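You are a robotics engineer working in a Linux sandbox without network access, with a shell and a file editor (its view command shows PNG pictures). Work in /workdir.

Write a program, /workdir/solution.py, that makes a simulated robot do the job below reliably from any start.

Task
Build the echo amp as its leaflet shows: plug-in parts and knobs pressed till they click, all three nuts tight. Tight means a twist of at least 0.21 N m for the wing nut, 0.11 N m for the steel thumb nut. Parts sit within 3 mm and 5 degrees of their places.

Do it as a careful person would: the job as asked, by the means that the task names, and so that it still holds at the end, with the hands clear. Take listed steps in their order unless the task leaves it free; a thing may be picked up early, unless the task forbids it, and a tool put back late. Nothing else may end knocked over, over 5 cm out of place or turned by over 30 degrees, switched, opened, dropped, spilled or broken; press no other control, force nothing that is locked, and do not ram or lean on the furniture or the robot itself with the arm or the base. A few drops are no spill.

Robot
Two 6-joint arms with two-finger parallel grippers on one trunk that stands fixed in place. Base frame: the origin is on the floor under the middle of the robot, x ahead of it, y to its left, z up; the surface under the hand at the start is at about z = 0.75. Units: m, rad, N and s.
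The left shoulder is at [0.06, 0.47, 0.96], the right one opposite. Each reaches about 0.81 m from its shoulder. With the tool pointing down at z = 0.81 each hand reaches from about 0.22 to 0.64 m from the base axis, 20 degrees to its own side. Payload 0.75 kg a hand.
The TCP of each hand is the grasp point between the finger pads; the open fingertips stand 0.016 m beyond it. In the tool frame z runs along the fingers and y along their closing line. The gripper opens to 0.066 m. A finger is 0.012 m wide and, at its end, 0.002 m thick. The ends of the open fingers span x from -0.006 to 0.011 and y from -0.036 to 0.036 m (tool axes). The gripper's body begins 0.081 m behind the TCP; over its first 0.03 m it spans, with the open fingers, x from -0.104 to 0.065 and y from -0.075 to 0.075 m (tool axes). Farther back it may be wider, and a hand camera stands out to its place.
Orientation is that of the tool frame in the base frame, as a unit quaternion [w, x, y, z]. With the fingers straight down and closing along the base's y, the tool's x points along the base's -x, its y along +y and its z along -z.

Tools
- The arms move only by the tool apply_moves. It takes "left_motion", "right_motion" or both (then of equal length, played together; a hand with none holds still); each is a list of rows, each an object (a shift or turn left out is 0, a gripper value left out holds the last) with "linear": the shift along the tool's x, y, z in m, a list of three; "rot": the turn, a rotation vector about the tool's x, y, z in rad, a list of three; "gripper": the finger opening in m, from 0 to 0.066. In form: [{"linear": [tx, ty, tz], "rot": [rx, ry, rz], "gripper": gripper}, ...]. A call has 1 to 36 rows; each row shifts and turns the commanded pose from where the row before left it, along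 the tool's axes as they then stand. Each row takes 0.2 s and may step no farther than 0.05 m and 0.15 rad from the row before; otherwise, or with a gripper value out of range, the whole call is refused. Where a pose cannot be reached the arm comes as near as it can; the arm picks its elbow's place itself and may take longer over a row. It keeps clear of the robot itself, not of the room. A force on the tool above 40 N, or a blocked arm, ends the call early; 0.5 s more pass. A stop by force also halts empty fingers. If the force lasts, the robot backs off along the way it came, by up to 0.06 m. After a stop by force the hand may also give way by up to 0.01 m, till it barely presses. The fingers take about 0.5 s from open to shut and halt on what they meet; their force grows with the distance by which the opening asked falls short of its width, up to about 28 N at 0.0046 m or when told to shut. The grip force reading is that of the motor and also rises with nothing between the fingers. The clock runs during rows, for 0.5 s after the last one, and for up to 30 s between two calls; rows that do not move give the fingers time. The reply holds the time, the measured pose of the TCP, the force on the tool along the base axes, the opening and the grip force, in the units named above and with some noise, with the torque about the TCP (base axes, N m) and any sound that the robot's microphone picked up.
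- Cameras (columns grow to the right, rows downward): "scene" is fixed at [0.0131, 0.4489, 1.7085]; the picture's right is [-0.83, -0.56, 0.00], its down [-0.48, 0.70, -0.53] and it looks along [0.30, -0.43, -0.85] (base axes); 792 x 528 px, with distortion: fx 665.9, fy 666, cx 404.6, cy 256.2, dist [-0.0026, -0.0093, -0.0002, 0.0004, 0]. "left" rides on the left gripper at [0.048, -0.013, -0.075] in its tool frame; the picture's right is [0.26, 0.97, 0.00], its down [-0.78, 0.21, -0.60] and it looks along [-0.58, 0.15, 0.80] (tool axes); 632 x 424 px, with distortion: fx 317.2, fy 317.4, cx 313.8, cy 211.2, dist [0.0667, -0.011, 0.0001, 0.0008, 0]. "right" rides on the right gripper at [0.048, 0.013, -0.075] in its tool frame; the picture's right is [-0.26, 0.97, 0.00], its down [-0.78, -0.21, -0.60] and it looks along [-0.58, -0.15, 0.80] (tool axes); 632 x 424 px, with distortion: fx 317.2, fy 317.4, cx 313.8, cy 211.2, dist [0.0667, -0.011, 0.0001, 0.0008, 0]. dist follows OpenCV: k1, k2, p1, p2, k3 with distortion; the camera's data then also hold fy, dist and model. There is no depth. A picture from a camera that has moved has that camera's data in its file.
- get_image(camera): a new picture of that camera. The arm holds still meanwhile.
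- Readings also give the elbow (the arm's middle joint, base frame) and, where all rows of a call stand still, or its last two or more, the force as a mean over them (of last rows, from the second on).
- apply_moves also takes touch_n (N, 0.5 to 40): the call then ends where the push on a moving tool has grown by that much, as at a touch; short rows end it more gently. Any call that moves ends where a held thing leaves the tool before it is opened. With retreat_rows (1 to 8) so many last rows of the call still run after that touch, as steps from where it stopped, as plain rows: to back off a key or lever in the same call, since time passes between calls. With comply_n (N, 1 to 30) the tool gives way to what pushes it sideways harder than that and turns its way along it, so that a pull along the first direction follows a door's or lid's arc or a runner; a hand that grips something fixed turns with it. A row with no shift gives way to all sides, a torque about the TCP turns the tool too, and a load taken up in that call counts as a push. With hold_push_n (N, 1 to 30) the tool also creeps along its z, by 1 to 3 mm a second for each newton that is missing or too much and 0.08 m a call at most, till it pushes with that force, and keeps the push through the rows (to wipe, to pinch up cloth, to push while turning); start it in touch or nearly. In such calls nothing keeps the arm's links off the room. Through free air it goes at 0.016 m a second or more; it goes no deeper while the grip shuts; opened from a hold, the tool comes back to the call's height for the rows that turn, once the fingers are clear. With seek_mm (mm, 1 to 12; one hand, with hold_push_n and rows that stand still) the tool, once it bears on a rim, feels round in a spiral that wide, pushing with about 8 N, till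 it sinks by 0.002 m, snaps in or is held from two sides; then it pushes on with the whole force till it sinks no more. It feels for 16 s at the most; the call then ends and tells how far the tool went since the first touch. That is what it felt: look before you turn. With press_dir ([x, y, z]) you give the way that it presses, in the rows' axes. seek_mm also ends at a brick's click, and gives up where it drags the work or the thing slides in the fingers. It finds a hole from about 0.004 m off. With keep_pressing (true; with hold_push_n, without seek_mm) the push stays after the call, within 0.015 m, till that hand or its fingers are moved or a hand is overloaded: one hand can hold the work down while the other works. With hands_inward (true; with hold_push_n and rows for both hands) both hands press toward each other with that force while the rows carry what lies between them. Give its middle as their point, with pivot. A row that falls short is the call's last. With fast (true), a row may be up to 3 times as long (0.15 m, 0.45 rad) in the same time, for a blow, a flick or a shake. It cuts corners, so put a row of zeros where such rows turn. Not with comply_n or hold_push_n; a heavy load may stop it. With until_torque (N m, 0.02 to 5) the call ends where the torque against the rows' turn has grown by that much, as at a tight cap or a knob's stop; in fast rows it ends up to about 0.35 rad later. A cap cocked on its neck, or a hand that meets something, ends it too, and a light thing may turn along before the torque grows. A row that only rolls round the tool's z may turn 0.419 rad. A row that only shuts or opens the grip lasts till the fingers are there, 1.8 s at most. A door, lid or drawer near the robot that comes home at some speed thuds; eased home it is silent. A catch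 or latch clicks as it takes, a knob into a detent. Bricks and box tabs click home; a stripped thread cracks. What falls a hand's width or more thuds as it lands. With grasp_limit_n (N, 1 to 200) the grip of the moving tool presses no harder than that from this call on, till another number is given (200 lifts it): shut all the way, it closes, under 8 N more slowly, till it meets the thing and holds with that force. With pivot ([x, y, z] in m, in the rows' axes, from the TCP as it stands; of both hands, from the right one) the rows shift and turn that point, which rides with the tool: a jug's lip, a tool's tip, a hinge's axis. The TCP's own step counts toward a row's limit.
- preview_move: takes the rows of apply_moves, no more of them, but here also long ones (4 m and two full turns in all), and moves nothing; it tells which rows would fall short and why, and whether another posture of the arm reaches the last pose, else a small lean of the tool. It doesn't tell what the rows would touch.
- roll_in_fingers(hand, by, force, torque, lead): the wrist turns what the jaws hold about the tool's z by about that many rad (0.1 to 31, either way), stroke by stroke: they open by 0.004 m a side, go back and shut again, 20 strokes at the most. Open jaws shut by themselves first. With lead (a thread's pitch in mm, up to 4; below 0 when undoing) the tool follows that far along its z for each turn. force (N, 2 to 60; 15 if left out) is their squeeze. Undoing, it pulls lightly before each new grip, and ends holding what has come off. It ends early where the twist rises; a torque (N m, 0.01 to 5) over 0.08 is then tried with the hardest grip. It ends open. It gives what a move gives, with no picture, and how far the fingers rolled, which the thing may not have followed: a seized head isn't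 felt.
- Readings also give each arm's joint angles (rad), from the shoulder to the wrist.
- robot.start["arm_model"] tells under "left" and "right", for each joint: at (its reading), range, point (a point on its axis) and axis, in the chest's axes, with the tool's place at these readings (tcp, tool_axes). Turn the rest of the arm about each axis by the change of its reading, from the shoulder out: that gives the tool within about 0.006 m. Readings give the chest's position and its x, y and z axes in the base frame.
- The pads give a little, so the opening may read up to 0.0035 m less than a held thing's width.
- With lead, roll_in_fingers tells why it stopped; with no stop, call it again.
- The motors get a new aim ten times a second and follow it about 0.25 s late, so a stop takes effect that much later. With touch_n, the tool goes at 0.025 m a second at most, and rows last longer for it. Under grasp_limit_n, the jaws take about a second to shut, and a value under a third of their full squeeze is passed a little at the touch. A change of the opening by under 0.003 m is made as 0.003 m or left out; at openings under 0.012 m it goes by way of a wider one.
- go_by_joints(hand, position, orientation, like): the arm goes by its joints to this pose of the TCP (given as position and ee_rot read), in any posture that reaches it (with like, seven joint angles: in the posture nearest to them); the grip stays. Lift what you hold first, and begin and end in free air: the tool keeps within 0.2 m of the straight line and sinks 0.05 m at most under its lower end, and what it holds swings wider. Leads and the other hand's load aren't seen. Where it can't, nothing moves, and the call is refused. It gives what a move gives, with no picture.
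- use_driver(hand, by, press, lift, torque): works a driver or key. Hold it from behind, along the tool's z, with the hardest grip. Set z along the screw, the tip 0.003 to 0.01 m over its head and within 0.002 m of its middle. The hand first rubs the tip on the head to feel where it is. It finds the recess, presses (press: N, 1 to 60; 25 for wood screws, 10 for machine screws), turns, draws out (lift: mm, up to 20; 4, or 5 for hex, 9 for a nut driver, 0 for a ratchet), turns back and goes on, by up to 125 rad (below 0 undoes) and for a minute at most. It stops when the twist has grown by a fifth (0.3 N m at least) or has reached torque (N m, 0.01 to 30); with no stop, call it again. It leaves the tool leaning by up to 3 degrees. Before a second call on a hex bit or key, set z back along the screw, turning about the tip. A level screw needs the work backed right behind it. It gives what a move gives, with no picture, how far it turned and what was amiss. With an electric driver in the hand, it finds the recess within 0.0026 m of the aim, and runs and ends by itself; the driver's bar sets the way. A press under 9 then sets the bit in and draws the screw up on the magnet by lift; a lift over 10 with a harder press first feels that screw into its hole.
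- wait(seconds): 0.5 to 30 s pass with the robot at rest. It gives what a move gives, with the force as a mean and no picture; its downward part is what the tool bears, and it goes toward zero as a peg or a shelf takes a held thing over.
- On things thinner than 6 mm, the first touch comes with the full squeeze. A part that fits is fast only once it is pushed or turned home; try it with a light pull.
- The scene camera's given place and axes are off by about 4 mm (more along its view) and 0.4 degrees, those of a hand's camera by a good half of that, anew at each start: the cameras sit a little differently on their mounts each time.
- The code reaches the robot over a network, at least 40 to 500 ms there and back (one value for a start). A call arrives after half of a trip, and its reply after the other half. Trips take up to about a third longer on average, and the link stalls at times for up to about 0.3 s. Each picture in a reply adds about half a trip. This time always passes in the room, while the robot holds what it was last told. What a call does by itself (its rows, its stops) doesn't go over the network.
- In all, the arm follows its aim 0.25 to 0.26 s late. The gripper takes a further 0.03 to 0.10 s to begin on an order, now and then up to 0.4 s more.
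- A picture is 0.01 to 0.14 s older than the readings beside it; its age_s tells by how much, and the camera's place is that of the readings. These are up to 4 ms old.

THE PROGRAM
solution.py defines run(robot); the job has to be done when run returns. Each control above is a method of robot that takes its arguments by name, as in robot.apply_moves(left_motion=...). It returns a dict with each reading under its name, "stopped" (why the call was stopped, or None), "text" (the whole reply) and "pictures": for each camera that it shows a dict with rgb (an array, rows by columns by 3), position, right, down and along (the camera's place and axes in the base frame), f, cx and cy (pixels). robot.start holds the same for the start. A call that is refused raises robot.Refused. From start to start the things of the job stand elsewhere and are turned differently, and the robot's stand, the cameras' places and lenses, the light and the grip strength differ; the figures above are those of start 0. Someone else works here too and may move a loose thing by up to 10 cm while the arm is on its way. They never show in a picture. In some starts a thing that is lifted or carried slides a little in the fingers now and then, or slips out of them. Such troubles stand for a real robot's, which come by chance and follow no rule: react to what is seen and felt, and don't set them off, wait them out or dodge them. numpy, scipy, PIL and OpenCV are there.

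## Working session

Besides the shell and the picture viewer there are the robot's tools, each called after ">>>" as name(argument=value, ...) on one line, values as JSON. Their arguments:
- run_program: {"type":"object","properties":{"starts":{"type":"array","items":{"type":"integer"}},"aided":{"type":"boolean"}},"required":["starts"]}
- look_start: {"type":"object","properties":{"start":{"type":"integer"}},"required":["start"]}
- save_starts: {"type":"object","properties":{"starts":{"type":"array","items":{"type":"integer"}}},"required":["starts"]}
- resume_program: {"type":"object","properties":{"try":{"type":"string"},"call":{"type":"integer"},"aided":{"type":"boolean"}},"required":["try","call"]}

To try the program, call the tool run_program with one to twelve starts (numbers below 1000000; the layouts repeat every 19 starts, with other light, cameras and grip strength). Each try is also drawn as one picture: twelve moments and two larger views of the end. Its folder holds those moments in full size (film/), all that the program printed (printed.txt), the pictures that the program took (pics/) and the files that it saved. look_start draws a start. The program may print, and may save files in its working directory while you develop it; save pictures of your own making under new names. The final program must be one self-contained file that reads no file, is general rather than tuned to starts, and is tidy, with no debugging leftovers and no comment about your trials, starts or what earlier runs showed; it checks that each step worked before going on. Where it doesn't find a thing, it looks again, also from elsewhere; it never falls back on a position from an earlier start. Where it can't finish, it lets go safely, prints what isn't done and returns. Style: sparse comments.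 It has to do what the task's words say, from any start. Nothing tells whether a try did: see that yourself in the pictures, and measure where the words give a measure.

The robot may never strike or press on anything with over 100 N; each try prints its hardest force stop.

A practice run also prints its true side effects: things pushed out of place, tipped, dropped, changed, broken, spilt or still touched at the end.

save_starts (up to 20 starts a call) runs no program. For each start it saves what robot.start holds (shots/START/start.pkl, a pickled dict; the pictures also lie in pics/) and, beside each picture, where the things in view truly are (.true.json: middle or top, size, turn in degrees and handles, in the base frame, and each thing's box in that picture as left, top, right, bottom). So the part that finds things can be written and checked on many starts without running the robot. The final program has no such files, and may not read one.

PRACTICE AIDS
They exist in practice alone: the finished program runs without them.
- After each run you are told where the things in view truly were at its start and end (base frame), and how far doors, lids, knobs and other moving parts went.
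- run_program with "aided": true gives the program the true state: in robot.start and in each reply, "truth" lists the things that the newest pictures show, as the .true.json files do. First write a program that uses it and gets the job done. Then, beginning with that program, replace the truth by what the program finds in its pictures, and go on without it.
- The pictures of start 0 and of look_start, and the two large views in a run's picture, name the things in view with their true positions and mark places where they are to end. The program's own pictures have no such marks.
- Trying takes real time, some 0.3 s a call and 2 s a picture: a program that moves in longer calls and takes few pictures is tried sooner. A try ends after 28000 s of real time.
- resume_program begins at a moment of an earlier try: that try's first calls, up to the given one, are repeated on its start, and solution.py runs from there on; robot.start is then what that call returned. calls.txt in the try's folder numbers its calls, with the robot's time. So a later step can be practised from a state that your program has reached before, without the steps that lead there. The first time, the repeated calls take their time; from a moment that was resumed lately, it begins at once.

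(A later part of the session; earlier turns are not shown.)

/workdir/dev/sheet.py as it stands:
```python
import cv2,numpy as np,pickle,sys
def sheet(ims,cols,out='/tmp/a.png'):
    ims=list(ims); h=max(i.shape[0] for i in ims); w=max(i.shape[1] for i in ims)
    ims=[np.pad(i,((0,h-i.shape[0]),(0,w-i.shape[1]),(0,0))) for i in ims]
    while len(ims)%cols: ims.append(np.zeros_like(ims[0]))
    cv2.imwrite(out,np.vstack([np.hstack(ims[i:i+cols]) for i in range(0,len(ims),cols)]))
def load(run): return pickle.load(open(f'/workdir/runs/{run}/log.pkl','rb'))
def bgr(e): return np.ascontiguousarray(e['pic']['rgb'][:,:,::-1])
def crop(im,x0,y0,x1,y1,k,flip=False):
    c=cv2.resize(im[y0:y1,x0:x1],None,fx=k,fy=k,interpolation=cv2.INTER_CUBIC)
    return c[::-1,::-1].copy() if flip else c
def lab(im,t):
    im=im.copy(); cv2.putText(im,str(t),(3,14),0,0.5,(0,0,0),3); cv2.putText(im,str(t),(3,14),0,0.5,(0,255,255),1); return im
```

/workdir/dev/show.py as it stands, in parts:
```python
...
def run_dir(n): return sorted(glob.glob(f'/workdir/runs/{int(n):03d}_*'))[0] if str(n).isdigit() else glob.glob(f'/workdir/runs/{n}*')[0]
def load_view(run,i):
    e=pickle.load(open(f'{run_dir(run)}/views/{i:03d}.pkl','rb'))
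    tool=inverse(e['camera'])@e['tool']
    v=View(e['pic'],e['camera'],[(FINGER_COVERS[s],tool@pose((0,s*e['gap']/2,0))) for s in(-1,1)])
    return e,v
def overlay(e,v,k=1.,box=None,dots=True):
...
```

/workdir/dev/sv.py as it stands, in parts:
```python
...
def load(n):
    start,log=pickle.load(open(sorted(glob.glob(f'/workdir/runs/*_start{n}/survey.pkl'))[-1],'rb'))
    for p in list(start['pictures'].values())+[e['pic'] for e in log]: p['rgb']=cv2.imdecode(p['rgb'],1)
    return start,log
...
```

>>> run_program(starts=[25,27,28,29,30,36,12,13,14], aided=true)

```text
start 25: the program ran to its end; ended at 1297 s after 828 calls; force stops 0; side effects: none; picture: runs/052_start25/film.png
truly, at the start (base frame, m): amplifier chassis middle [0.504, -0.016, 0.786], turned -99.0 degrees; ring transformer middle [0.36, 0.205, 0.763], turned -21.0 degrees; clamp disc middle [0.489, 0.401, 0.754], turned -152.0 degrees; main board middle [0.556, -0.227, 0.764], turned -94.0 degrees; tone board middle [0.369, -0.484, 0.775], turned 94.0 degrees; amplifier hood middle [0.533, 0.239, 0.795], turned -91.0 degrees; wing nut middle [0.417, 0.334, 0.757], turned 25.0 degrees; capacitor middle [0.552, -0.429, 0.758], turned -139.0 degrees; capacitor middle [0.498, -0.348, 0.758], turned -6.0 degrees; heat sink middle [0.677, -0.468, 0.757], turned -121.0 degrees; relay middle [0.435, -0.444, 0.758], turned -157.0 degrees; blue player module middle [0.366, -0.234, 0.769], turned -64.0 degrees; red radio module middle [0.386, -0.275, 0.769], turned -64.0 degrees; flat fuse middle [0.33, -0.405, 0.753], turned -6.0 degrees; steel thumb nut middle [0.488, -0.172, 0.755], turned 86.0 degrees; steel thumb nut middle [0.386, -0.369, 0.755], turned -94.0 degrees
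truly, at the end (base frame, m): amplifier chassis middle [0.38, -0.005, 0.786], turned -96.0 degrees; ring transformer middle [0.417, 0.052, 0.77], turned 54.0 degrees; clamp disc middle [0.417, 0.053, 0.787], turned -107.0 degrees; main board middle [0.406, -0.042, 0.77], turned -96.0 degrees; tone board middle [0.334, 0.0, 0.802], turned -96.0 degrees; amplifier hood middle [0.533, 0.239, 0.795], turned -91.0 degrees; wing nut middle [0.417, 0.053, 0.798], turned 15.0 degrees; capacitor middle [0.552, -0.429, 0.758], turned -139.0 degrees; capacitor middle [0.498, -0.348, 0.758], turned -6.0 degrees; heat sink middle [0.677, -0.468, 0.757], turned -121.0 degrees; relay middle [0.435, -0.444, 0.758], turned -157.0 degrees; blue player module middle [0.366, -0.234, 0.769], turned -64.0 degrees; red radio module middle [0.386, -0.275, 0.769], turned -64.0 degrees; flat fuse middle [0.334, -0.41, 0.753], turned -5.0 degrees; steel thumb nut middle [0.488, -0.172, 0.755], turned 86.0 degrees; steel thumb nut middle [0.386, -0.369, 0.755], turned -94.0 degrees
#462 v69 s7 stopped (right hand): the arm was blocked (hand on the  [call:990 < go:1027 < land:1044 < set_dow]
#553 v74 s7 stopped (right hand): the arm was blocked (hand on the  [call:990 < go:1027 < land:1044 < set_dow]
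#641 v79 s7 stopped (right hand): the arm was blocked (hand on the  [call:990 < go:1027 < land:1044 < set_dow]
#729 v84 s7 stopped (right hand): the arm was blocked (hand on the  [call:990 < go:1027 < land:1044 < set_dow]
#816 v89 s7 stopped (right hand): the arm was blocked (hand on the  [call:990 < go:1027 < land:1044 < set_dow]
undone 14 wall 21 cpu 115

start 27: the program ran to its end; ended at 859 s after 738 calls; force stops 0; side effects: none; picture: runs/052_start27/film.png
truly, at the start (base frame, m): amplifier chassis middle [0.463, 0.06, 0.786], turned -88.0 degrees; ring transformer middle [0.308, 0.195, 0.763], turned -32.0 degrees; clamp disc middle [0.302, 0.328, 0.754], turned -61.0 degrees; main board middle [0.489, -0.137, 0.764], turned -89.0 degrees; tone board middle [0.61, -0.268, 0.772], turned 113.0 degrees; amplifier hood middle [0.483, 0.332, 0.795], turned -90.0 degrees; wing nut middle [0.376, 0.361, 0.757], turned 13.0 degrees; capacitor middle [0.325, -0.363, 0.758], turned 49.0 degrees; capacitor middle [0.378, -0.299, 0.758], turned -107.0 degrees; heat sink middle [0.395, -0.38, 0.757], turned 96.0 degrees; relay middle [0.485, -0.244, 0.758], turned -154.0 degrees; blue player module middle [0.342, -0.133, 0.769], turned -101.0 degrees; red radio module middle [0.333, -0.177, 0.769], turned -101.0 degrees; flat fuse middle [0.529, -0.257, 0.753], turned -120.0 degrees; steel thumb nut middle [0.407, -0.076, 0.755], turned 117.0 degrees; steel thumb nut middle [0.526, -0.326, 0.755], turned 55.0 degrees
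truly, at the end (base frame, m): amplifier chassis middle [0.32, 0.025, 0.786], turned -82.0 degrees; ring transformer middle [0.341, 0.09, 0.77], turned 36.0 degrees; clamp disc middle [0.34, 0.09, 0.787], turned -90.0 degrees; main board middle [0.489, -0.137, 0.764], turned -89.0 degrees; tone board middle [0.61, -0.268, 0.772], turned 113.0 degrees; amplifier hood middle [0.483, 0.332, 0.795], turned -90.0 degrees; wing nut middle [0.34, 0.09, 0.798], turned 31.0 degrees; capacitor middle [0.325, -0.363, 0.758], turned 49.0 degrees; capacitor middle [0.378, -0.299, 0.758], turned -107.0 degrees; heat sink middle [0.395, -0.38, 0.757], turned 96.0 degrees; relay middle [0.485, -0.244, 0.758], turned -154.0 degrees; blue player module middle [0.342, -0.133, 0.769], turned -101.0 degrees; red radio module middle [0.333, -0.177, 0.769], turned -101.0 degrees; flat fuse middle [0.529, -0.257, 0.753], turned -120.0 degrees; steel thumb nut middle [0.405, -0.241, 0.755], turned 120.0 degrees; steel thumb nut middle [0.526, -0.326, 0.755], turned 55.0 degrees
#63 v1 s0 the thumb nut is not where it was [check:1776 < take:1779 < lift:1955 < cle]
#480 v53 s5 no way to bring the tone board to its place [plan:1915 < lift:1949 < fetch:1966 < ins]
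#544 v53 s5 no way to bring the tone board to its place [plan:1915 < lift:1949 < fetch:1966 < ins]
#607 v53 s5 no way to bring the tone board to its place [plan:1915 < lift:1949 < fetch:1966 < ins]
#670 v53 s5 no way to bring the tone board to its place [plan:1915 < lift:1949 < fetch:1966 < ins]
#733 v53 s5 no way to bring the tone board to its place [plan:1915 < lift:1949 < fetch:1966 < ins]
undone 16 wall 16 cpu 99

start 28: the program ran to its end; ended at 928 s after 762 calls; force stops 0; side effects: none; picture: runs/052_start28/film.png
truly, at the start (base frame, m): amplifier chassis middle [0.478, 0.045, 0.786], turned -87.0 degrees; ring transformer middle [0.336, 0.19, 0.763], turned -171.0 degrees; clamp disc middle [0.312, 0.301, 0.754], turned -58.0 degrees; main board middle [0.532, -0.214, 0.764], turned -89.0 degrees; tone board middle [0.432, -0.158, 0.783], turned 87.0 degrees; amplifier hood middle [0.478, 0.319, 0.795], turned -86.0 degrees; wing nut middle [0.361, 0.078, 0.757], turned 25.0 degrees; capacitor middle [0.278, -0.278, 0.758], turned 40.0 degrees; capacitor middle [0.383, -0.327, 0.758], turned -173.0 degrees; heat sink middle [0.472, -0.312, 0.757], turned -172.0 degrees; relay middle [0.641, -0.319, 0.758], turned -98.0 degrees; blue player module middle [0.367, -0.081, 0.769], turned -89.0 degrees; red radio module middle [0.368, -0.126, 0.769], turned -89.0 degrees; flat fuse middle [0.315, -0.218, 0.753], turned 115.0 degrees; steel thumb nut middle [0.477, -0.229, 0.755], turned 175.0 degrees; steel thumb nut middle [0.463, -0.145, 0.755], turned 84.0 degrees
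truly, at the end (base frame, m): amplifier chassis middle [0.322, 0.07, 0.786], turned -80.0 degrees; ring transformer middle [0.341, 0.136, 0.77], turned -137.0 degrees; clamp disc middle [0.341, 0.136, 0.787], turned -8.0 degrees; main board middle [0.532, -0.214, 0.764], turned -89.0 degrees; tone board middle [0.271, -0.071, 0.772], turned -48.0 degrees; amplifier hood middle [0.478, 0.319, 0.795], turned -86.0 degrees; wing nut middle [0.34, 0.136, 0.798], turned 30.0 degrees; capacitor middle [0.278, -0.278, 0.758], turned 40.0 degrees; capacitor middle [0.383, -0.327, 0.758], turned -173.0 degrees; heat sink middle [0.472, -0.312, 0.757], turned -172.0 degrees; relay middle [0.641, -0.319, 0.758], turned -98.0 degrees; blue player module middle [0.367, -0.081, 0.769], turned -89.0 degrees; red radio module middle [0.368, -0.126, 0.769], turned -89.0 degrees; flat fuse middle [0.315, -0.218, 0.753], turned 115.0 degrees; steel thumb nut middle [0.477, -0.229, 0.755], turned 175.0 degrees; steel thumb nut middle [0.463, -0.145, 0.755], turned 84.0 degrees
#446 v65 s5 stopped in row 24 (right hand): the held thing left the [call:990 < follow:1007 < steer:1724 < tr]
#528 v68 s5 the grip missed the tone board [take:1786 < lift:1955 < fetch:1966 < ins]
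#603 v71 s5 the grip missed the tone board [take:1786 < lift:1955 < fetch:1966 < ins]
#678 v74 s5 the grip missed the tone board [take:1786 < lift:1955 < fetch:1966 < ins]
#757 v77 s5 the grip missed the tone board [take:1786 < lift:1955 < fetch:1966 < ins]
undone 16 wall 17 cpu 103

start 29: the program ran to its end; ended at 2412 s after 1736 calls; force stops 0; side effects: none; picture: runs/052_start29/film.png
truly, at the start (base frame, m): amplifier chassis middle [0.447, 0.032, 0.786], turned -80.0 degrees; ring transformer middle [0.311, 0.087, 0.763], turned 99.0 degrees; clamp disc middle [0.59, 0.309, 0.754], turned 168.0 degrees; main board middle [0.501, -0.203, 0.764], turned -92.0 degrees; tone board middle [0.58, -0.314, 0.772], turned -7.0 degrees; amplifier hood middle [0.44, 0.267, 0.795], turned -87.0 degrees; wing nut middle [0.303, 0.178, 0.757], turned -149.0 degrees; capacitor middle [0.543, -0.363, 0.758], turned -84.0 degrees; capacitor middle [0.628, -0.433, 0.758], turned 117.0 degrees; heat sink middle [0.462, -0.331, 0.757], turned 156.0 degrees; relay middle [0.325, -0.398, 0.758], turned 126.0 degrees; blue player module middle [0.357, -0.15, 0.769], turned -76.0 degrees; red radio module middle [0.368, -0.193, 0.769], turned -76.0 degrees; flat fuse middle [0.285, -0.066, 0.753], turned -26.0 degrees; steel thumb nut middle [0.404, -0.341, 0.755], turned 81.0 degrees; steel thumb nut middle [0.273, -0.243, 0.755], turned -88.0 degrees
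truly, at the end (base frame, m): amplifier chassis middle [0.342, 0.012, 0.786], turned -80.0 degrees; amplifier hood middle [0.342, 0.012, 0.802], turned -80.0 degrees; steel thumb nut middle [0.341, -0.078, 0.816], turned -72.0 degrees; steel thumb nut middle [0.31, 0.096, 0.816], turned 99.0 degrees; amplifier knob middle [0.293, 0.023, 0.821], turned -30.0 degrees; amplifier knob middle [0.287, 0.06, 0.821], turned -173.0 degrees; amplifier knob middle [0.3, -0.015, 0.821], turned 67.0 degrees; amplifier knob middle [0.307, -0.052, 0.821], turned -56.0 degrees; short white lead middle [0.313, -0.535, 0.752]; short white lead middle [0.395, -0.535, 0.752]; narrow white plug middle [0.334, -0.621, 0.753], turned 93.0 degrees; wide white plug middle [0.374, -0.622, 0.754], turned -90.0 degrees; wide white plug middle [0.292, -0.622, 0.754], turned -90.0 degrees; short white lead middle [0.477, -0.535, 0.752]; narrow white plug middle [0.416, -0.621, 0.753], turned 93.0 degrees; wide white plug middle [0.456, -0.622, 0.754], turned -90.0 degrees
#734 v123 s9 the capacitor could not be regrasped [fetch:1969 < insert:2017 < fill:2204 < w]
undone 0 wall 38 cpu 147

start 30: the program ran to its end; ended at 2138 s after 1747 calls; force stops 0; side effects: none; picture: runs/052_start30/film.png
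truly, at the start (base frame, m): amplifier chassis middle [0.466, -0.017, 0.786], turned -84.0 degrees; ring transformer middle [0.306, -0.095, 0.763], turned -137.0 degrees; clamp disc middle [0.594, 0.312, 0.754], turned 58.0 degrees; main board middle [0.497, -0.23, 0.764], turned -99.0 degrees; tone board middle [0.369, -0.499, 0.779], turned -81.0 degrees; amplifier hood middle [0.467, 0.222, 0.795], turned -94.0 degrees; wing nut middle [0.291, 0.156, 0.757], turned 104.0 degrees; capacitor middle [0.316, -0.249, 0.758], turned 11.0 degrees; capacitor middle [0.553, -0.395, 0.758], turned -13.0 degrees; heat sink middle [0.285, -0.189, 0.757], turned -131.0 degrees; relay middle [0.298, -0.337, 0.758], turned 45.0 degrees; blue player module middle [0.377, -0.171, 0.769], turned -89.0 degrees; red radio module middle [0.377, -0.216, 0.769], turned -89.0 degrees; flat fuse middle [0.429, -0.148, 0.753], turned 180.0 degrees; steel thumb nut middle [0.557, -0.313, 0.755], turned -174.0 degrees; amplifier knob middle [0.64, 0.232, 0.758], turned -40.0 degrees
truly, at the end (base frame, m): amplifier chassis middle [0.32, 0.016, 0.786], turned -82.0 degrees; amplifier hood middle [0.319, 0.016, 0.802], turned -82.0 degrees; steel thumb nut middle [0.293, 0.101, 0.816], turned -24.0 degrees; steel thumb nut middle [0.316, -0.074, 0.816], turned 65.0 degrees; amplifier knob middle [0.281, -0.047, 0.821], turned -65.0 degrees; amplifier knob middle [0.267, 0.066, 0.821], turned 39.0 degrees; amplifier knob middle [0.271, 0.029, 0.821], turned 53.0 degrees; amplifier knob middle [0.276, -0.009, 0.821], turned -147.0 degrees; short white lead middle [0.313, -0.585, 0.752]; short white lead middle [0.395, -0.585, 0.752]; short white lead middle [0.477, -0.585, 0.752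]; narrow white plug middle [0.334, -0.671, 0.753], turned 93.0 degrees; wide white plug middle [0.292, -0.672, 0.754], turned -90.0 degrees; wide white plug middle [0.374, -0.672, 0.754], turned -90.0 degrees; narrow white plug middle [0.416, -0.671, 0.753], turned 92.0 degrees; wide white plug middle [0.456, -0.672, 0.754], turned -90.0 degrees
#954 v154 s15 the thumb nut is not where it was [check:1776 < take:1779 < lift:1955 < fet]
#1021 v155 s15 the thumb nut is not where it was [check:1776 < take:1779 < lift:1955 < fet]
undone 0 wall 36 cpu 138

start 36: the program ran to its end; ended at 2448 s after 1608 calls; force stops 0; side effects: none; picture: runs/052_start36/film.png
truly, at the start (base frame, m): amplifier chassis middle [0.454, -0.015, 0.786], turned -101.0 degrees; ring transformer middle [0.31, 0.021, 0.763], turned 6.0 degrees; clamp disc middle [0.469, 0.393, 0.754], turned 159.0 degrees; main board middle [0.497, -0.22, 0.764], turned -103.0 degrees; tone board middle [0.363, -0.296, 0.772], turned 171.0 degrees; amplifier hood middle [0.461, 0.237, 0.795], turned -86.0 degrees; wing nut middle [0.632, 0.268, 0.757], turned 142.0 degrees; capacitor middle [0.425, -0.478, 0.758], turned -10.0 degrees; capacitor middle [0.616, -0.304, 0.758], turned -45.0 degrees; heat sink middle [0.348, -0.4, 0.757], turned 133.0 degrees; relay middle [0.569, -0.284, 0.758], turned 109.0 degrees; blue player module middle [0.312, -0.104, 0.769], turned -108.0 degrees; red radio module middle [0.299, -0.146, 0.769], turned -108.0 degrees; flat fuse middle [0.342, -0.516, 0.753], turned 71.0 degrees; steel thumb nut middle [0.596, -0.357, 0.755], turned -53.0 degrees; steel thumb nut middle [0.533, -0.363, 0.755], turned -48.0 degrees
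truly, at the end (base frame, m): amplifier chassis middle [0.334, 0.034, 0.786], turned -93.0 degrees; amplifier hood middle [0.334, 0.034, 0.802], turned -93.0 degrees; steel thumb nut middle [0.322, 0.123, 0.816], turned 7.0 degrees; steel thumb nut middle [0.313, -0.053, 0.816], turned 158.0 degrees; amplifier knob middle [0.286, 0.017, 0.821], turned -146.0 degrees; amplifier knob middle [0.29, 0.093, 0.821], turned -121.0 degrees; amplifier knob middle [0.288, 0.055, 0.821], turned -92.0 degrees; amplifier knob middle [0.285, -0.021, 0.821], turned 54.0 degrees; short white lead middle [0.313, -0.585, 0.752]; short white lead middle [0.395, -0.585, 0.752]; short white lead middle [0.477, -0.585, 0.752]; narrow white plug middle [0.334, -0.671, 0.753], turned 93.0 degrees; wide white plug middle [0.374, -0.671, 0.754], turned -90.0 degrees; wide white plug middle [0.292, -0.671, 0.754], turned -90.0 degrees; narrow white plug middle [0.416, -0.671, 0.753], turned 93.0 degrees; wide white plug middle [0.456, -0.671, 0.754], turned -90.0 degrees
#122 v13 s0 the ring transformer is not in the fingers as it was [check_grip:1795 < lift:1957 < clear_away]
undone 0 wall 39 cpu 129

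start 12: the program ran to its end; ended at 958 s after 765 calls; force stops 0; side effects: none; picture: runs/052_start12/film.png
truly, at the start (base frame, m): amplifier chassis middle [0.516, 0.053, 0.786], turned -91.0 degrees; ring transformer middle [0.356, 0.069, 0.763], turned 174.0 degrees; clamp disc middle [0.376, 0.474, 0.754], turned -57.0 degrees; main board middle [0.547, -0.132, 0.764], turned -85.0 degrees; tone board middle [0.665, -0.269, 0.772], turned -2.0 degrees; amplifier hood middle [0.495, 0.331, 0.795], turned -89.0 degrees; wing nut middle [0.612, 0.434, 0.757], turned -24.0 degrees; capacitor middle [0.347, -0.143, 0.758], turned 160.0 degrees; capacitor middle [0.579, -0.32, 0.758], turned -24.0 degrees; heat sink middle [0.663, -0.36, 0.757], turned 155.0 degrees; relay middle [0.325, -0.069, 0.758], turned -118.0 degrees; blue player module middle [0.424, -0.102, 0.769], turned -92.0 degrees; red radio module middle [0.422, -0.147, 0.769], turned -92.0 degrees; flat fuse middle [0.481, -0.229, 0.753], turned 91.0 degrees; steel thumb nut middle [0.557, -0.262, 0.755], turned 127.0 degrees; steel thumb nut middle [0.482, -0.382, 0.755], turned -57.0 degrees
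truly, at the end (base frame, m): amplifier chassis middle [0.362, 0.044, 0.786], turned -86.0 degrees; ring transformer middle [0.389, 0.107, 0.77], turned -136.0 degrees; clamp disc middle [0.388, 0.107, 0.787], turned 6.0 degrees; main board middle [0.547, -0.132, 0.764], turned -85.0 degrees; tone board middle [0.67, -0.266, 0.772], turned -4.0 degrees; amplifier hood middle [0.495, 0.331, 0.795], turned -89.0 degrees; wing nut middle [0.388, 0.108, 0.798], turned -158.0 degrees; capacitor middle [0.347, -0.143, 0.758], turned 160.0 degrees; capacitor middle [0.579, -0.32, 0.758], turned -24.0 degrees; heat sink middle [0.663, -0.36, 0.757], turned 155.0 degrees; relay middle [0.334, -0.207, 0.758], turned -120.0 degrees; blue player module middle [0.424, -0.102, 0.769], turned -92.0 degrees; red radio module middle [0.422, -0.147, 0.769], turned -92.0 degrees; flat fuse middle [0.481, -0.229, 0.753], turned 91.0 degrees; steel thumb nut middle [0.557, -0.262, 0.755], turned 127.0 degrees; steel thumb nut middle [0.482, -0.382, 0.755], turned -57.0 degrees
#437 v62 s5 the grip missed the tone board [take:1786 < lift:1955 < fetch:1966 < ins]
#513 v64 s5 the grip missed the tone board [take:1786 < lift:1955 < fetch:1966 < ins]
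#589 v66 s5 the grip missed the tone board [take:1786 < lift:1955 < fetch:1966 < ins]
#666 v68 s5 the grip missed the tone board [take:1786 < lift:1955 < fetch:1966 < ins]
#750 v71 s5 no free way for the arm [route:1218 < steer:1720 < travel:1711 < ]
undone 16 wall 18 cpu 103

start 13: the program ran to its end; ended at 2227 s after 1896 calls; force stops 1, the hardest at 40 N; side effects: none; picture: runs/052_start13/film.png
truly, at the start (base frame, m): amplifier chassis middle [0.432, -0.029, 0.786], turned -178.0 degrees; ring transformer middle [0.302, 0.287, 0.763], turned 158.0 degrees; clamp disc middle [0.628, 0.172, 0.754], turned 178.0 degrees; main board middle [0.505, -0.315, 0.764], turned -85.0 degrees; tone board middle [0.433, -0.162, 0.772], turned 156.0 degrees; amplifier hood middle [0.473, 0.177, 0.795], turned -90.0 degrees; wing nut middle [0.291, 0.129, 0.757], turned -148.0 degrees; capacitor middle [0.604, -0.393, 0.758], turned 72.0 degrees; capacitor middle [0.355, -0.443, 0.758], turned 174.0 degrees; heat sink middle [0.545, -0.432, 0.757], turned 9.0 degrees; relay middle [0.291, -0.165, 0.758], turned -107.0 degrees; blue player module middle [0.286, -0.259, 0.769], turned -71.0 degrees; red radio module middle [0.301, -0.302, 0.769], turned -71.0 degrees; flat fuse middle [0.306, -0.4, 0.753], turned 68.0 degrees; steel thumb nut middle [0.488, -0.551, 0.755], turned -117.0 degrees; amplifier knob middle [0.463, 0.336, 0.758], turned 54.0 degrees
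truly, at the end (base frame, m): amplifier chassis middle [0.351, -0.069, 0.786], turned 178.0 degrees; amplifier hood middle [0.351, -0.069, 0.802], turned 177.0 degrees; steel thumb nut middle [0.264, -0.049, 0.816], turned -68.0 degrees; steel thumb nut middle [0.44, -0.056, 0.816], turned 137.0 degrees; amplifier knob middle [0.296, -0.021, 0.821], turned 95.0 degrees; amplifier knob middle [0.372, -0.023, 0.821], turned 147.0 degrees; amplifier knob middle [0.41, -0.025, 0.821], turned 15.0 degrees; amplifier knob middle [0.334, -0.022, 0.821], turned 134.0 degrees; short white lead middle [0.313, -0.635, 0.752]; short white lead middle [0.395, -0.635, 0.752]; module holder middle [0.298, -0.303, 0.754], turned -71.0 degrees; narrow board rest middle [0.433, -0.298, 0.755], turned -90.0 degrees; short white lead middle [0.477, -0.635, 0.752]; wide board rest middle [0.505, -0.315, 0.755], turned -85.0 degrees; narrow white plug middle [0.334, -0.721, 0.753], turned 93.0 degrees; wide white plug middle [0.374, -0.721, 0.754], turned -90.0 degrees
#192 v25 s2 stopped in row 5 (right hand): the force on the tool pa [call:990 < follow:1007 < steer:1724 < tr]
#376 v45 s3 the clamp disc does not go in [enter:2001 < insert:2019 < fill:2204 < w]
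#770 v100 s6 stopped in row 1 (right hand): the held thing left the  [call:990 < follow:1007 < steer:1724 < tr]
undone 0 wall 37 cpu 152

start 14: the program ran to its end; ended at 902 s after 724 calls; force stops 0; side effects: none; picture: runs/052_start14/film.png
truly, at the start (base frame, m): amplifier chassis middle [0.418, 0.112, 0.786], turned 174.0 degrees; ring transformer middle [0.398, 0.256, 0.763], turned 147.0 degrees; clamp disc middle [0.379, 0.435, 0.754], turned -127.0 degrees; main board middle [0.573, -0.077, 0.764], turned -85.0 degrees; tone board middle [0.578, -0.334, 0.772], turned 173.0 degrees; amplifier hood middle [0.53, 0.376, 0.795], turned -93.0 degrees; wing nut middle [0.327, 0.318, 0.757], turned 43.0 degrees; capacitor middle [0.495, -0.197, 0.758], turned -7.0 degrees; capacitor middle [0.334, -0.04, 0.758], turned -130.0 degrees; heat sink middle [0.583, -0.2, 0.757], turned 21.0 degrees; relay middle [0.561, 0.103, 0.758], turned -9.0 degrees; blue player module middle [0.418, -0.043, 0.769], turned -87.0 degrees; red radio module middle [0.42, -0.088, 0.769], turned -87.0 degrees; steel thumb nut middle [0.557, 0.05, 0.755], turned 179.0 degrees; steel thumb nut middle [0.442, -0.338, 0.755], turned 119.0 degrees; amplifier knob middle [0.398, 0.541, 0.758], turned 1.0 degrees
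truly, at the end (base frame, m): amplifier chassis middle [0.407, 0.128, 0.786], turned 175.0 degrees; ring transformer middle [0.466, 0.092, 0.77], turned 162.0 degrees; clamp disc middle [0.466, 0.093, 0.787], turned -77.0 degrees; main board middle [0.573, -0.077, 0.764], turned -85.0 degrees; tone board middle [0.334, -0.153, 0.772], turned 105.0 degrees; amplifier hood middle [0.53, 0.376, 0.795], turned -93.0 degrees; wing nut middle [0.466, 0.093, 0.798], turned -87.0 degrees; capacitor middle [0.495, -0.197, 0.758], turned -7.0 degrees; capacitor middle [0.334, -0.04, 0.758], turned -130.0 degrees; heat sink middle [0.583, -0.2, 0.757], turned 21.0 degrees; relay middle [0.561, 0.103, 0.758], turned -9.0 degrees; blue player module middle [0.418, -0.043, 0.769], turned -87.0 degrees; red radio module middle [0.42, -0.088, 0.769], turned -87.0 degrees; flat fuse middle [0.455, -0.276, 0.753], turned 99.0 degrees; steel thumb nut middle [0.557, 0.05, 0.755], turned 179.0 degrees; steel thumb nut middle [0.442, -0.338, 0.755], turned 119.0 degrees
#386 v51 s5 the grip missed the tone board [take:1786 < lift:1955 < fetch:1966 < ins]
#464 v54 s5 the grip missed the tone board [take:1786 < lift:1955 < fetch:1966 < ins]
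#533 v56 s5 the tone board is not where it was [check:1776 < take:1779 < lift:1955 < fet]
#639 v64 s5 the grip missed the tone board [take:1786 < lift:1955 < fetch:1966 < ins]
#719 v67 s5 the grip missed the tone board [take:1786 < lift:1955 < fetch:1966 < ins]
undone 16 wall 17 cpu 111
```

```bash
cd /workdir/runs
cat > ../dev/fl.sh <<'E'
# fl.sh RUN n_before [which]
grep -v 'SAVED s' /workdir/runs/$1/log.txt | grep -B$2 -A${4:-1} -m${3:-9} '^FAIL' | cut -c1-${W:-190}
E
for s in 25 28 12 14; do echo "######## $s"; bash ../dev/fl.sh 052_start$s 7 2; done
```

```text
######## 25
  v65 r|fuse 0.95/106 0.4 0.2
  v66 r|fuse 0.84/84 0.2 0.1
  v67 r|fuse 0.78/60 0.4 0.2
    #460 ap t=689.5  ["right hand out of reach, approached as far as the arm can: row 27 (row 27: the arm would meet the robot's body; short by 0.015 m and 0.0 rad)"]
  v68 r|fuse 0.98/75 0.1 0.3
    #462 go t=691.1 stopped (right hand): the arm was blocked (hand on the robot's body); the commanded pose i []

FAIL Stopped("stopped (right hand): the arm was blocked (hand on the robot's body); the commanded pose is now the measured one") call:990 < go:1027 < land:1044 < set_down:1812 < lift:1960 < 
SAVED f1 call 462 t 691.1
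--
  v70 r|fuse 0.98/109 0.2 0.1
  v71 r|fuse 0.85/85 0.1 0.0
  v72 r|fuse 0.75/56 0.5 0.6
    #551 ap t=838.0  ["right hand out of reach, approached as far as the arm can: row 26 (row 26: the arm would meet the robot's body; short by 0.027 m and 0.017 rad)"]
  v73 r|fuse 0.95/72 0.1 0.3
    #553 go t=839.6 stopped (right hand): the arm was blocked (hand on the robot's body); the commanded pose i []

FAIL Stopped("stopped (right hand): the arm was blocked (hand on the robot's body); the commanded pose is now the measured one") call:990 < go:1027 < land:1044 < set_down:1812 < lift:1960 < 
SAVED f2 call 553 t 839.6
######## 28
PLAN tone board right grip 26 13.5 tilt 0 at [ 432. -156.  761.] stop None cost 0.0 0.0s
  v61 r|chass 0.94/528 2.0 0.2
  v62 r|tone  0.87/299 1.1 0.1
  v63 r|tone  0.87/331 0.4 0.1
  v64 r|tone  0.84/182 1.9 1.6
    #446 ap t=519.0 stopped in row 24 (right hand): the held thing left the tool; the commanded pose is now th []

FAIL Stopped('stopped in row 24 (right hand): the held thing left the tool; the commanded pose is now the measured one') call:990 < follow:1007 < steer:1724 < travel:1711 < enter:1982 < inse
SAVED f1 call 446 t 519.0
Setback: stopped in row 24 (right hand): the held thing left the tool; the commanded pose is now the measured one.
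===== 5 tone board
PLAN tone board right grip 26 13.5 tilt 1 at [274. -67. 751.] stop None cost 0.0 0.0s
  v65 r|chass 0.92/512 1.4 0.2
  v66 r|tone  0.95/354 1.2 0.4
  v67 r|tone  0.91/345 0.3 0.1

FAIL Failed('the grip missed the tone board') take:1786 < lift:1955 < fetch:1966 < insert:2017 < fill:2204 < work:2225
SAVED f2 call 528 t 625.9
######## 12
  v59 l|chass 0.74/200 0.1 0.0|wing  NO 0.40/36 0.0 0.0
   stroke 13 [0. 0.] 0.086 [45.] 1.0 T z798.0 y-158
===== 5 tone board
PLAN tone board right grip 10 13.5 tilt 40 at [ 661. -273.  749.] stop (array([ 420., -310.,  750.]), 0) cost 7.5 0.2s
  v60 r|tone  0.92/286 0.7 0.1
  v61 r|tone  0.87/346 0.2 0.1

FAIL Failed('the grip missed the tone board') take:1786 < lift:1955 < fetch:1966 < insert:2017 < fill:2204 < work:2225
SAVED f1 call 437 t 529.2
Setback: the grip missed the tone board.
===== 5 tone board
PLAN tone board right grip 10 13.5 tilt 40 at [ 662. -272.  749.] stop (array([ 420., -310.,  750.]), 0) cost 7.5 0.2s
  v62 r|tone  0.90/275 1.1 0.2
  v63 r|tone  0.87/351 0.2 0.0

FAIL Failed('the grip missed the tone board') take:1786 < lift:1955 < fetch:1966 < insert:2017 < fill:2204 < work:2225
SAVED f2 call 513 t 630.3
######## 14
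  v46 r|tone  0.91/199 0.2 0.1
  v47 r|tone  0.91/342 0.9 0.4
PLAN tone board left grip 31 13.5 tilt 24 at [ 340. -151.  750.] stop None cost 3.6 0.2s
  v48 l|chass 0.85/496 0.5 0.0
  v49 l|tone  0.91/357 1.1 0.2
  v50 l|tone  0.89/342 0.4 0.0

FAIL Failed('the grip missed the tone board') take:1786 < lift:1955 < fetch:1966 < insert:2017 < fill:2204 < work:2225
SAVED f1 call 386 t 467.6
--
   gone knob [True, False, False, False]
===== 5 tone board
PLAN tone board left grip 45 13.5 tilt 24 at [ 339. -152.  750.] stop None cost 3.7 0.2s
  v51 l|chass 0.89/491 0.7 0.0
  v52 l|tone  0.90/355 0.6 0.1
  v53 l|tone  0.86/332 0.2 0.0

FAIL Failed('the grip missed the tone board') take:1786 < lift:1955 < fetch:1966 < insert:2017 < fill:2204 < work:2225
SAVED f2 call 464 t 570.1
```

```bash
cd /workdir/dev; cat jl.py; python3 jl.py 052_start28 620 626 | tail -7; python3 jl.py 052_start12 524 529.3 | tail -5;  python3 jl.py 052_start14 462 467.7 | tail -5; python3 jl.py 052_start28 508 519.1 | tail -8; python3 - <<'E'
from show import *
sheet([lab(overlay(*load_view(r,i),1.1),f'{r} {i}') for r,i in (('052_start28',64),('052_start28',67),('052_start12',61),('052_start14',50))],2)
E
```

```text
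import sys;sys.path.insert(0,'/workdir/dev')
from show import *
def jlog(run):
    out=[]
    with open(run_dir(run)+'/joints.log','rb') as f:
        while True:
            try: out.append(pickle.load(f))
            except EOFError: return out
if __name__=='__main__':
    L=jlog(sys.argv[1]);a,b=float(sys.argv[2]),float(sys.argv[3])
    for e in L:
        if a<=e['t']<=b: print(e['t'],e['hand'][0],e['control'][:2],apply(e['T'],PINCH).round(1),'tilt',round(180-tilt_of(e['T'])/DEG),'gap',round(e['gap'],1),'F',e['F'].round(),'lag',((e['aim']-e['q'])*1e3).round().astype(int),e['held'] or '',e['stop'] or '')
620.6 r go [287.4 -80.  770.2] tilt 2 gap 31.1 F [ 2.  3. -7.] lag [  3 -34  -8 -11   5  10]  
621.5 r go [288.9 -78.5 759.6] tilt 1 gap 31.1 F [0. 1. 4.] lag [-1 -3 -4  3  0  0]  
622.3 r go [287.2 -80.  770.6] tilt 2 gap 31.1 F [ 2.  4. -7.] lag [  0 -32  -8  -2   5   2]  
623.2 r go [288.2 -79.1 759.1] tilt 1 gap 31.1 F [1. 1. 4.] lag [-3 -3 -5  7  2 -4]  
624.0 r go [286.6 -82.3 768.7] tilt 2 gap 31.1 F [ 0.  0. -6.] lag [  3 -35  -8  -8   1   5]  
624.9 r go [287.2 -80.9 757.9] tilt 0 gap 31.1 F [-1. -2.  4.] lag [-2 -5 -5  2 -4  0]  
625.9 r ap [287.  -80.9 757. ] tilt 1 gap 24.8 F [-2. -5.  3.] lag [ 0 -8 -3 -2 -4  3]  
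525.5 r go [ 643.3 -273.1  771. ] tilt 41 gap 32.9 F [11.  4. -6.] lag [  3 -30   4 -33  -2  26]  
526.4 r go [ 642.2 -270.8  757.3] tilt 40 gap 32.9 F [-10.  -4.   6.] lag [ -5  -4 -19  12  -5  -7]  
527.3 r go [ 642.7 -274.   765.4] tilt 41 gap 32.9 F [13.  6. -9.] lag [  1 -41   1   2   2 -12]  
528.2 r go [ 642.4 -271.5  757.2] tilt 40 gap 32.9 F [-10.  -6.   5.] lag [ -3  -4 -17  -9  -6  13]  
529.2 r ap [ 643.8 -271.4  757.2] tilt 40 gap 24.8 F [-12.  -5.   6.] lag [ -2  -8 -10 -12  -6  15]  
463.7 l go [ 336.3 -134.8  798.1] tilt 25 gap 32.0 F [-3.  6.  2.] lag [  2 -10  -6  -7  -6   2]  
464.6 l go [ 334.2 -132.8  770. ] tilt 24 gap 32.0 F [-2.  5.  3.] lag [-1 -8 -6  4 -7 -6]  
465.7 l go [ 336.7 -132.3  770.8] tilt 25 gap 32.0 F [  6. -14.  -2.] lag [ -1 -35   3  -1  -4  -6]  
466.6 l go [ 335.3 -132.7  757.4] tilt 24 gap 32.0 F [-8. 16.  5.] lag [ -3  -5 -13  10  -4  -8]  
467.6 l ap [ 334.4 -133.6  757.3] tilt 24 gap 24.8 F [-8. 17.  4.] lag [ 0 -7 -9  5 -5 -4]  
508.5 r go [ 437.6 -132.2  811.7] tilt 3 gap 31.1 F [0. 2. 3.] lag [ 1 -5  0 -3 -8  5]  
509.4 r go [ 434.7 -136.5  782.8] tilt 0 gap 31.1 F [0. 1. 3.] lag [-1 -5 -2  6 -3 -5]  
510.4 r go [ 432.9 -136.1  782.6] tilt 3 gap 31.1 F [ 0. -1. -4.] lag [  1 -32  -5  -4  -3   6]  
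511.2 r go [ 434.5 -136.3  769.7] tilt 0 gap 31.1 F [1. 2. 3.] lag [ 0 -5 -1  5 -6 -4]  
512.2 r ap [ 434.4 -135.8  768.9] tilt 0 gap 12.9 F [ 0. -0.  6.] lag [ 0 -7 -1  2 -3 -3]  
513.1 r go [ 433.7 -136.3  787.1] tilt 0 gap 12.9 F [ 1.  0. -6.] lag [  1 -39  -9   2  -1   2] tone board 
519.0 r ap [269.  -60.4 841.6] tilt 2 gap 0.0 F [2. 4. 0.] lag [0 0 0 0 0 0] tone board stopped in row 24 (right hand): the held thing left the tool; the commanded pose is now the measured one
```

View /tmp/a.png

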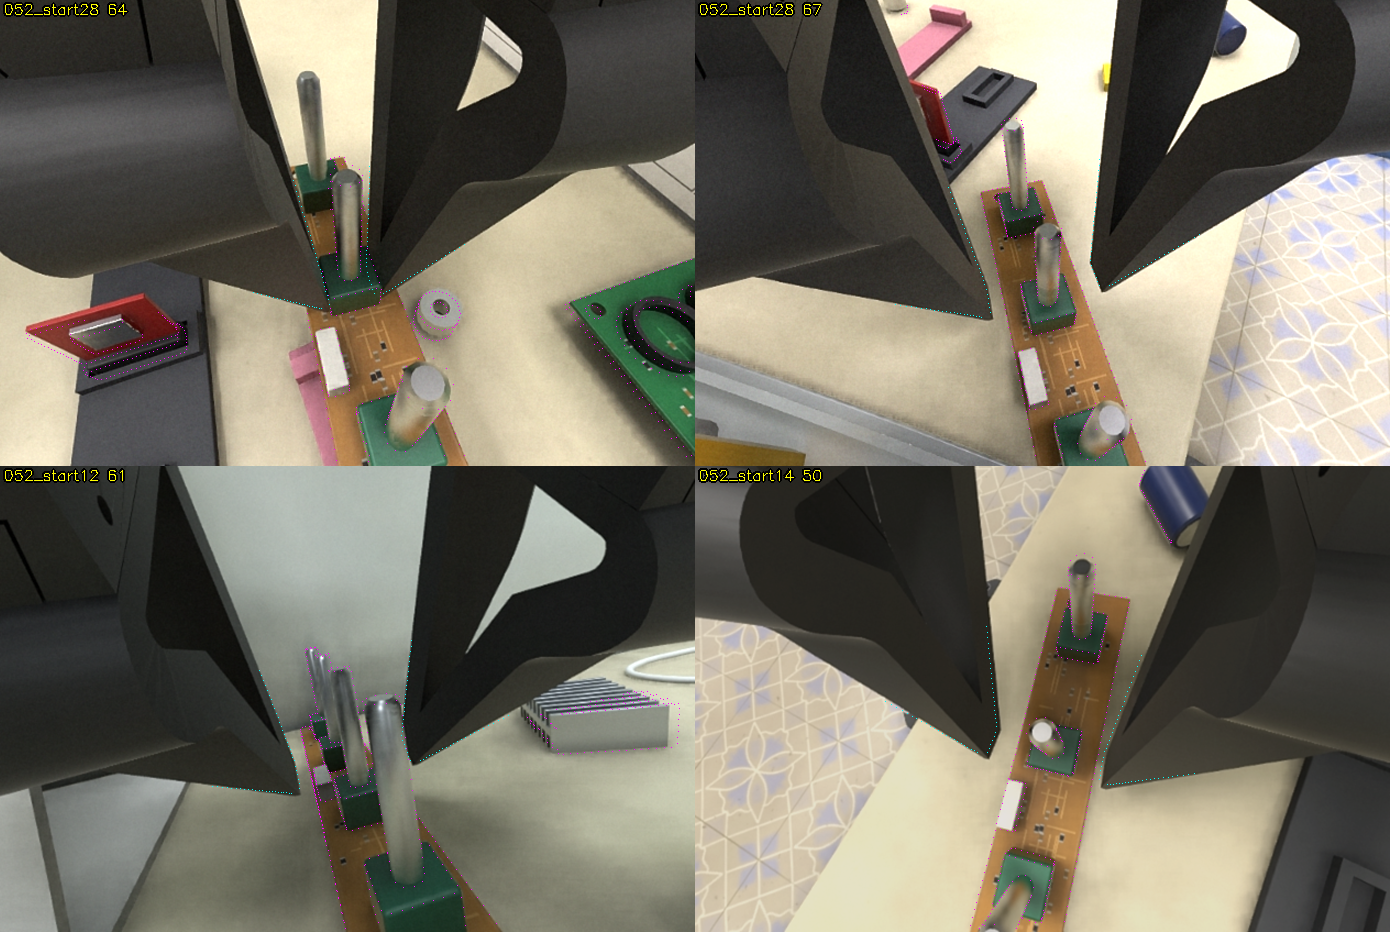

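```bash
cd /workdir/dev; for s in 36 13 30; do echo "######## $s"; W=150 bash fl.sh 052_start$s 8 3 5; done; echo; grep -A75 '===== 9' ../runs/052_start29/log.txt | grep PLAN | cut -c1-150 | head -12
```

```text
######## 36
   haul left [5. 1. 1.] [ 0.  -0.8  0.7] 7.7
  v9 l|chass 0.91/517 0.3 0.1
   berth [-60.  20.   0.] 9.6 stay 24.2 ['ring transformer']
PLAN ring transformer left grip 0 56 tilt 0 at [304.  19. 750.] stop (array([310., 270., 750.]), 0) cost 3.9 0.1s
  v10 l|ring  0.95/107 0.5 0.2
  v11 l|ring  0.97/112 0.3 0.4
  v12 l|ring  NO 0.09/11 0.0 0.0

FAIL Failed('the ring transformer is not in the fingers as it was') check_grip:1795 < lift:1957 < clear_away:1933 < make_room:2179 < work:2223
SAVED f1 call 122 t 218.0
Setback: the ring transformer is not in the fingers as it was.
    #123 go t=219.7 stopped (left hand): the held thing left the tool; the commanded pose is now the measured  []
|ring 1.39* 0.22
   berth [-60.  20.   0.] 9.6 stay 24.3 ['ring transformer']
######## 13
  v20 l|ring  0.77/95 0.1 0.1
  v21 l|ring  0.86/100 0.3 0.1
PLAN ring transformer right grip 1 56 tilt 8 at [340.  70. 750.] stop None cost 0.7 0.0s
  v22 r|ring  0.92/77 0.8 0.1
  v23 r|ring  0.86/84 0.5 0.1
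  v24 r|ring  0.55/61 1.7 2.0
    #192 ap t=240.1 stopped in row 5 (right hand): the force on the tool passed its limit at 40 N (the reading []

FAIL Stopped('stopped in row 5 (right hand): the force on the tool passed its limit at 40 N (the readings are from after the stop); the commanded pose
SAVED f1 call 192 t 240.1
Setback: stopped in row 5 (right hand): the force on the tool passed its limit at 40 N (the readings are from after the stop); the commanded pose is n
  v25 r|ring  0.87/88 2.5 0.2

   berth [0. 0. 0.] 16.4 stay 16.4 []
--
   enter 6 0 [ 0.75 22.55] [ 1.44 20.97] [ 0.5 -0.2 10.4]
  v43 l|chass 0.82/174 0.2 0.0|clamp 0.64/73 0.0 0.0
   stuck [ 2.57 20.88] [-0.1  0.7  7.6]
   enter 7 1 [ 1.36 23.09] [ 2.69 20.89] [ 0.2  1.9 10.7]
  v44 l|chass 0.81/178 0.1 0.0|clamp 0.68/78 0.0 0.0
   stuck [ 2.3 20.7] [0.2 0.  6.6]
   enter 8 1 [ 0.65 23.03] [ 2.25 20.7 ] [-3.8  5.9  9.1]

FAIL Failed('the clamp disc does not go in') enter:2001 < insert:2019 < fill:2204 < work:2225
SAVED f2 call 376 t 439.8
Setback: the clamp disc does not go in.
  v45 l|clamp 0.83/120 2.0 0.3
===== 3 clamp disc
PLAN clamp disc left grip 3 16 tilt 16 at [632. 168. 750.] stop (array([320.,  70., 750.]), 0) cost 8.8 0.1s
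--
===== 6 main board
PLAN main board right grip 13 56.0 tilt 0 at [ 506. -317.  761.] stop None cost 3.0 0.4s
  v96 r|chass 0.91/422 0.8 0.2|tone  0.72/114 0.0 0.1
  v97 r|main  0.87/615 0.3 0.1
  v98 r|main  0.78/552 0.2 0.1
  v99 r|main  0.78/549 15.6 0.7
    #770 ap t=905.8 stopped in row 1 (right hand): the held thing left the tool; the commanded pose is now the []

FAIL Stopped('stopped in row 1 (right hand): the held thing left the tool; the commanded pose is now the measured one') call:990 < follow:1007 < steer
SAVED f3 call 770 t 905.8
Setback: stopped in row 1 (right hand): the held thing left the tool; the commanded pose is now the measured one.
===== 6 main board
PLAN main board right grip 13 56.0 tilt 0 at [ 505. -316.  761.] stop None cost 3.0 0.4s
  v100 r|chass 0.92/437 0.4 0.0|tone  0.78/116 0.0 0.0
######## 30
   enter 0 2 [ 0.53 17.86] [ 0.86 10.74] [ 0.9 -2.2  2.2]
   seat [1.52 0.8 ]
  v152 l|tone  0.83/35 0.9 0.3|hood 0.99/145 1.4 0.2
   left True [1.93 0.11]
===== 15 thumb nut
PLAN thumb nut right grip 3 14 tilt 16 at [ 239. -246.  750.] stop (array([470.,   0., 750.]), 0) cost 7.8 0.2s
  v153 r|thumb NO 0.44/28 0.0 0.0

FAIL Failed('the thumb nut is not where it was') check:1776 < take:1779 < lift:1955 < fetch:1966 < insert:2017 < fill:2204 < work:2225
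SAVED f1 call 954 t 1187.6
Setback: the thumb nut is not where it was.
===== 15 thumb nut
PLAN thumb nut right grip 3 14 tilt 16 at [ 230. -239.  750.] stop (array([490.,   0., 750.]), 0) cost 8.5 0.1s
  v154 r|thumb NO 0.39/28 0.0 0.0

FAIL Failed('the thumb nut is not where it was') check:1776 < take:1779 < lift:1955 < fetch:1966 < insert:2017 < fill:2204 < work:2225
SAVED f2 call 1021 t 1277.7
Setback: the thumb nut is not where it was.
   gone thumb nut [False, False]
===== 15 thumb nut
PLAN thumb nut right grip 3 14 tilt 16 at [ 567. -313.  750.] stop (array([470.,   0., 750.]), 0) cost 7.8 0.1s

PLAN capacitor right grip 22 16.0 tilt 0 at [ 554. -363.  758.] stop (array([ 540., -377.,  758.]), 90) cost 11.2 1.5s
PLAN capacitor right grip 9 16.0 tilt 0 at [ 543. -376.  758.] stop (array([ 540., -377.,  758.]), 90) cost 11.2 1.6s
PLAN capacitor right grip 9 16.0 tilt 0 at [ 545. -378.  758.] stop (array([ 540., -377.,  758.]), 90) cost 11.2 1.4s
PLAN capacitor right grip 9 16.0 tilt 0 at [ 541. -377.  758.] stop (array([ 540., -377.,  758.]), 90) cost 11.2 1.5s
PLAN capacitor right grip 9 16.0 tilt 0 at [ 543. -377.  758.] stop (array([ 540., -377.,  758.]), 90) cost 11.2 1.5s
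PLAN capacitor right grip 9 16.0 tilt 0 at [ 540. -377.  758.] stop (array([ 540., -377.,  758.]), 90) cost 11.2 1.5s
PLAN capacitor right grip 9 16.0 tilt 0 at [ 541. -377.  758.] stop (array([ 540., -377.,  758.]), 90) cost 11.2 1.5s
PLAN capacitor right grip 9 16.0 tilt 0 at [ 541. -377.  758.] stop (array([ 517., -423.,  758.]), 90) cost 11.2 1.7s
PLAN capacitor right grip 18 16.0 tilt 40 at [ 517. -422.  758.] stop (array([ 540., -390.,  750.]), 0) cost 8.2 1.6s
PLAN capacitor right grip 1 16.0 tilt 8 at [ 541. -390.  750.] stop None cost 0.4 0.0s
PLAN capacitor right grip 27 16.0 tilt 24 at [ 616. -438.  758.] stop (array([ 517., -423.,  758.]), 90) cost 12.5 1.7s
PLAN capacitor right grip 18 16.0 tilt 40 at [ 516. -423.  758.] stop (array([ 570., -370.,  750.]), 0) cost 8.1 1.6s
```

```bash
cd /workdir/dev; cat > tr.py <<'E'
from show import *
def track(run,name,a=0,b=999):
    last=None
    for f in sorted(glob.glob(run_dir(run)+'/views/*.pkl'))[a:b]:
        v=pickle.load(open(f,'rb'))
        s=[(tuple(int(round(c*1000)) for c in t['centre']),t['yaw'],t['tilt']) for t in v['truth'] or [] if name in t['name']]
        if s and s!=last: print('  ',f[-7:-4],s)
        last=s or last
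if __name__=='__main__': track(sys.argv[1],sys.argv[2],*map(int,sys.argv[3:]))
E
python3 tr.py 052_start36 ring 9 18; python3 jl.py 052_start36 214 221|cut -c1-130; echo; python3 tr.py 052_start13 ring 20 27; python3 jl.py 052_start13 235 243|cut -c1-130; python3 tr.py 052_start13 main 96 104; python3 jl.py 052_start13 902 906|cut -c1-130; python3 - <<'E'
from show import *
sheet([lab(overlay(*load_view(r,i),.78),f'{r} {i}') for r,i in (('052_start36',11),('052_start36',12),('052_start13',23),('052_start13',24),('052_start13',98),('052_start13',99),('052_start13',36),('052_start13',44),('052_start30',153))],3)
E
```

```text
   009 [((310, 21, 763), 6.0, 0)]
   012 [((309, 23, 763), 6.0, 0)]
   015 [((308, 26, 782), 6.0, 0)]
   016 [((315, 268, 788), 10.0, 0)]
   017 [((318, 269, 763), 10.0, 0)]
214.9 l go [304.3  18.6 763.7] tilt 1 gap 65.9 F [ 1. -2.  4.] lag [-2 -2 -8  4  2 -5]  
216.7 l ap [304.6  18.8 763.3] tilt 0 gap 54.7 F [-5.  8.  7.] lag [-2 -2 -8  2  3 -6]  
218.0 l go [304.7  18.2 782.6] tilt 0 gap 56.0 F [ 1. -2. -6.] lag [  1 -42  -8   0  -3   0] ring transformer 
219.7 l go [305.7  15.9 786.7] tilt 1 gap 0.0 F [ 3. -6. -1.] lag [0 0 0 0 0 0] ring transformer stopped (left hand): the held thi

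   020 [((332, 70, 788), 138.0, 0)]
   021 [((338, 71, 763), 138.0, 0)]
   024 [((337, 71, 786), 138.0, 0)]
   025 [((340, 71, 763), 138.0, 0)]
235.2 r go [339.9  70.3 764. ] tilt 8 gap 65.8 F [2. 1. 4.] lag [ 0 -6 -2  6 -3  1]  
236.7 r ap [339.3  70.  762.1] tilt 8 gap 55.1 F [ 5. 11.  7.] lag [ 1 -7 -7  1  2  1]  
237.6 r go [338.5  67.9 774.1] tilt 7 gap 55.1 F [  3.   5. -10.] lag [  2 -54 -16   3   1  -2] ring transformer 
238.4 r go [339.2  70.3 784.7] tilt 8 gap 55.1 F [12. 23. -9.] lag [  1 -48 -15   4  14  -3] ring transformer 
240.1 r ap [339.2  65.9 837.4] tilt 5 gap 55.1 F [ 4.  8. -1.] lag [0 0 0 0 0 0] ring transformer stopped in row 5 (right hand): t
241.0 r go [339.7  66.3 861.5] tilt 5 gap 55.1 F [-3. -5. -8.] lag [  0 -36 -19   0   4   0] ring transformer 
242.6 r ap [339.2  70.6 783.7] tilt 6 gap 55.1 F [-1. -2.  1.] lag [ -3 -17   1   2  -8  -2] ring transformer 
   096 [((505, -315, 764), -85.0, 0)]
   099 [((505, -314, 766), -84.0, 3)]
   100 [((505, -314, 764), -85.0, 0)]
   103 [((505, -314, 785), -85.0, 0)]
902.0 r go [ 507.7 -330.7  763.8] tilt 0 gap 65.8 F [1. 0. 4.] lag [-3 -5  1  9 -6 -7]  
903.5 r ap [ 507.5 -330.2  762.6] tilt 0 gap 54.9 F [ 1. -0.  5.] lag [-2 -6 -1  4 -3  0]  
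904.4 r go [ 506.6 -330.8  781.3] tilt 0 gap 55.9 F [ 1.  0. -6.] lag [  0 -36 -11   5   1  -6] main board 
905.8 r ap [ 506.4 -329.8  790.2] tilt 0 gap 0.0 F [-3. -0. -1.] lag [0 0 0 0 0 0] main board stopped in row 1 (right hand): the h
```

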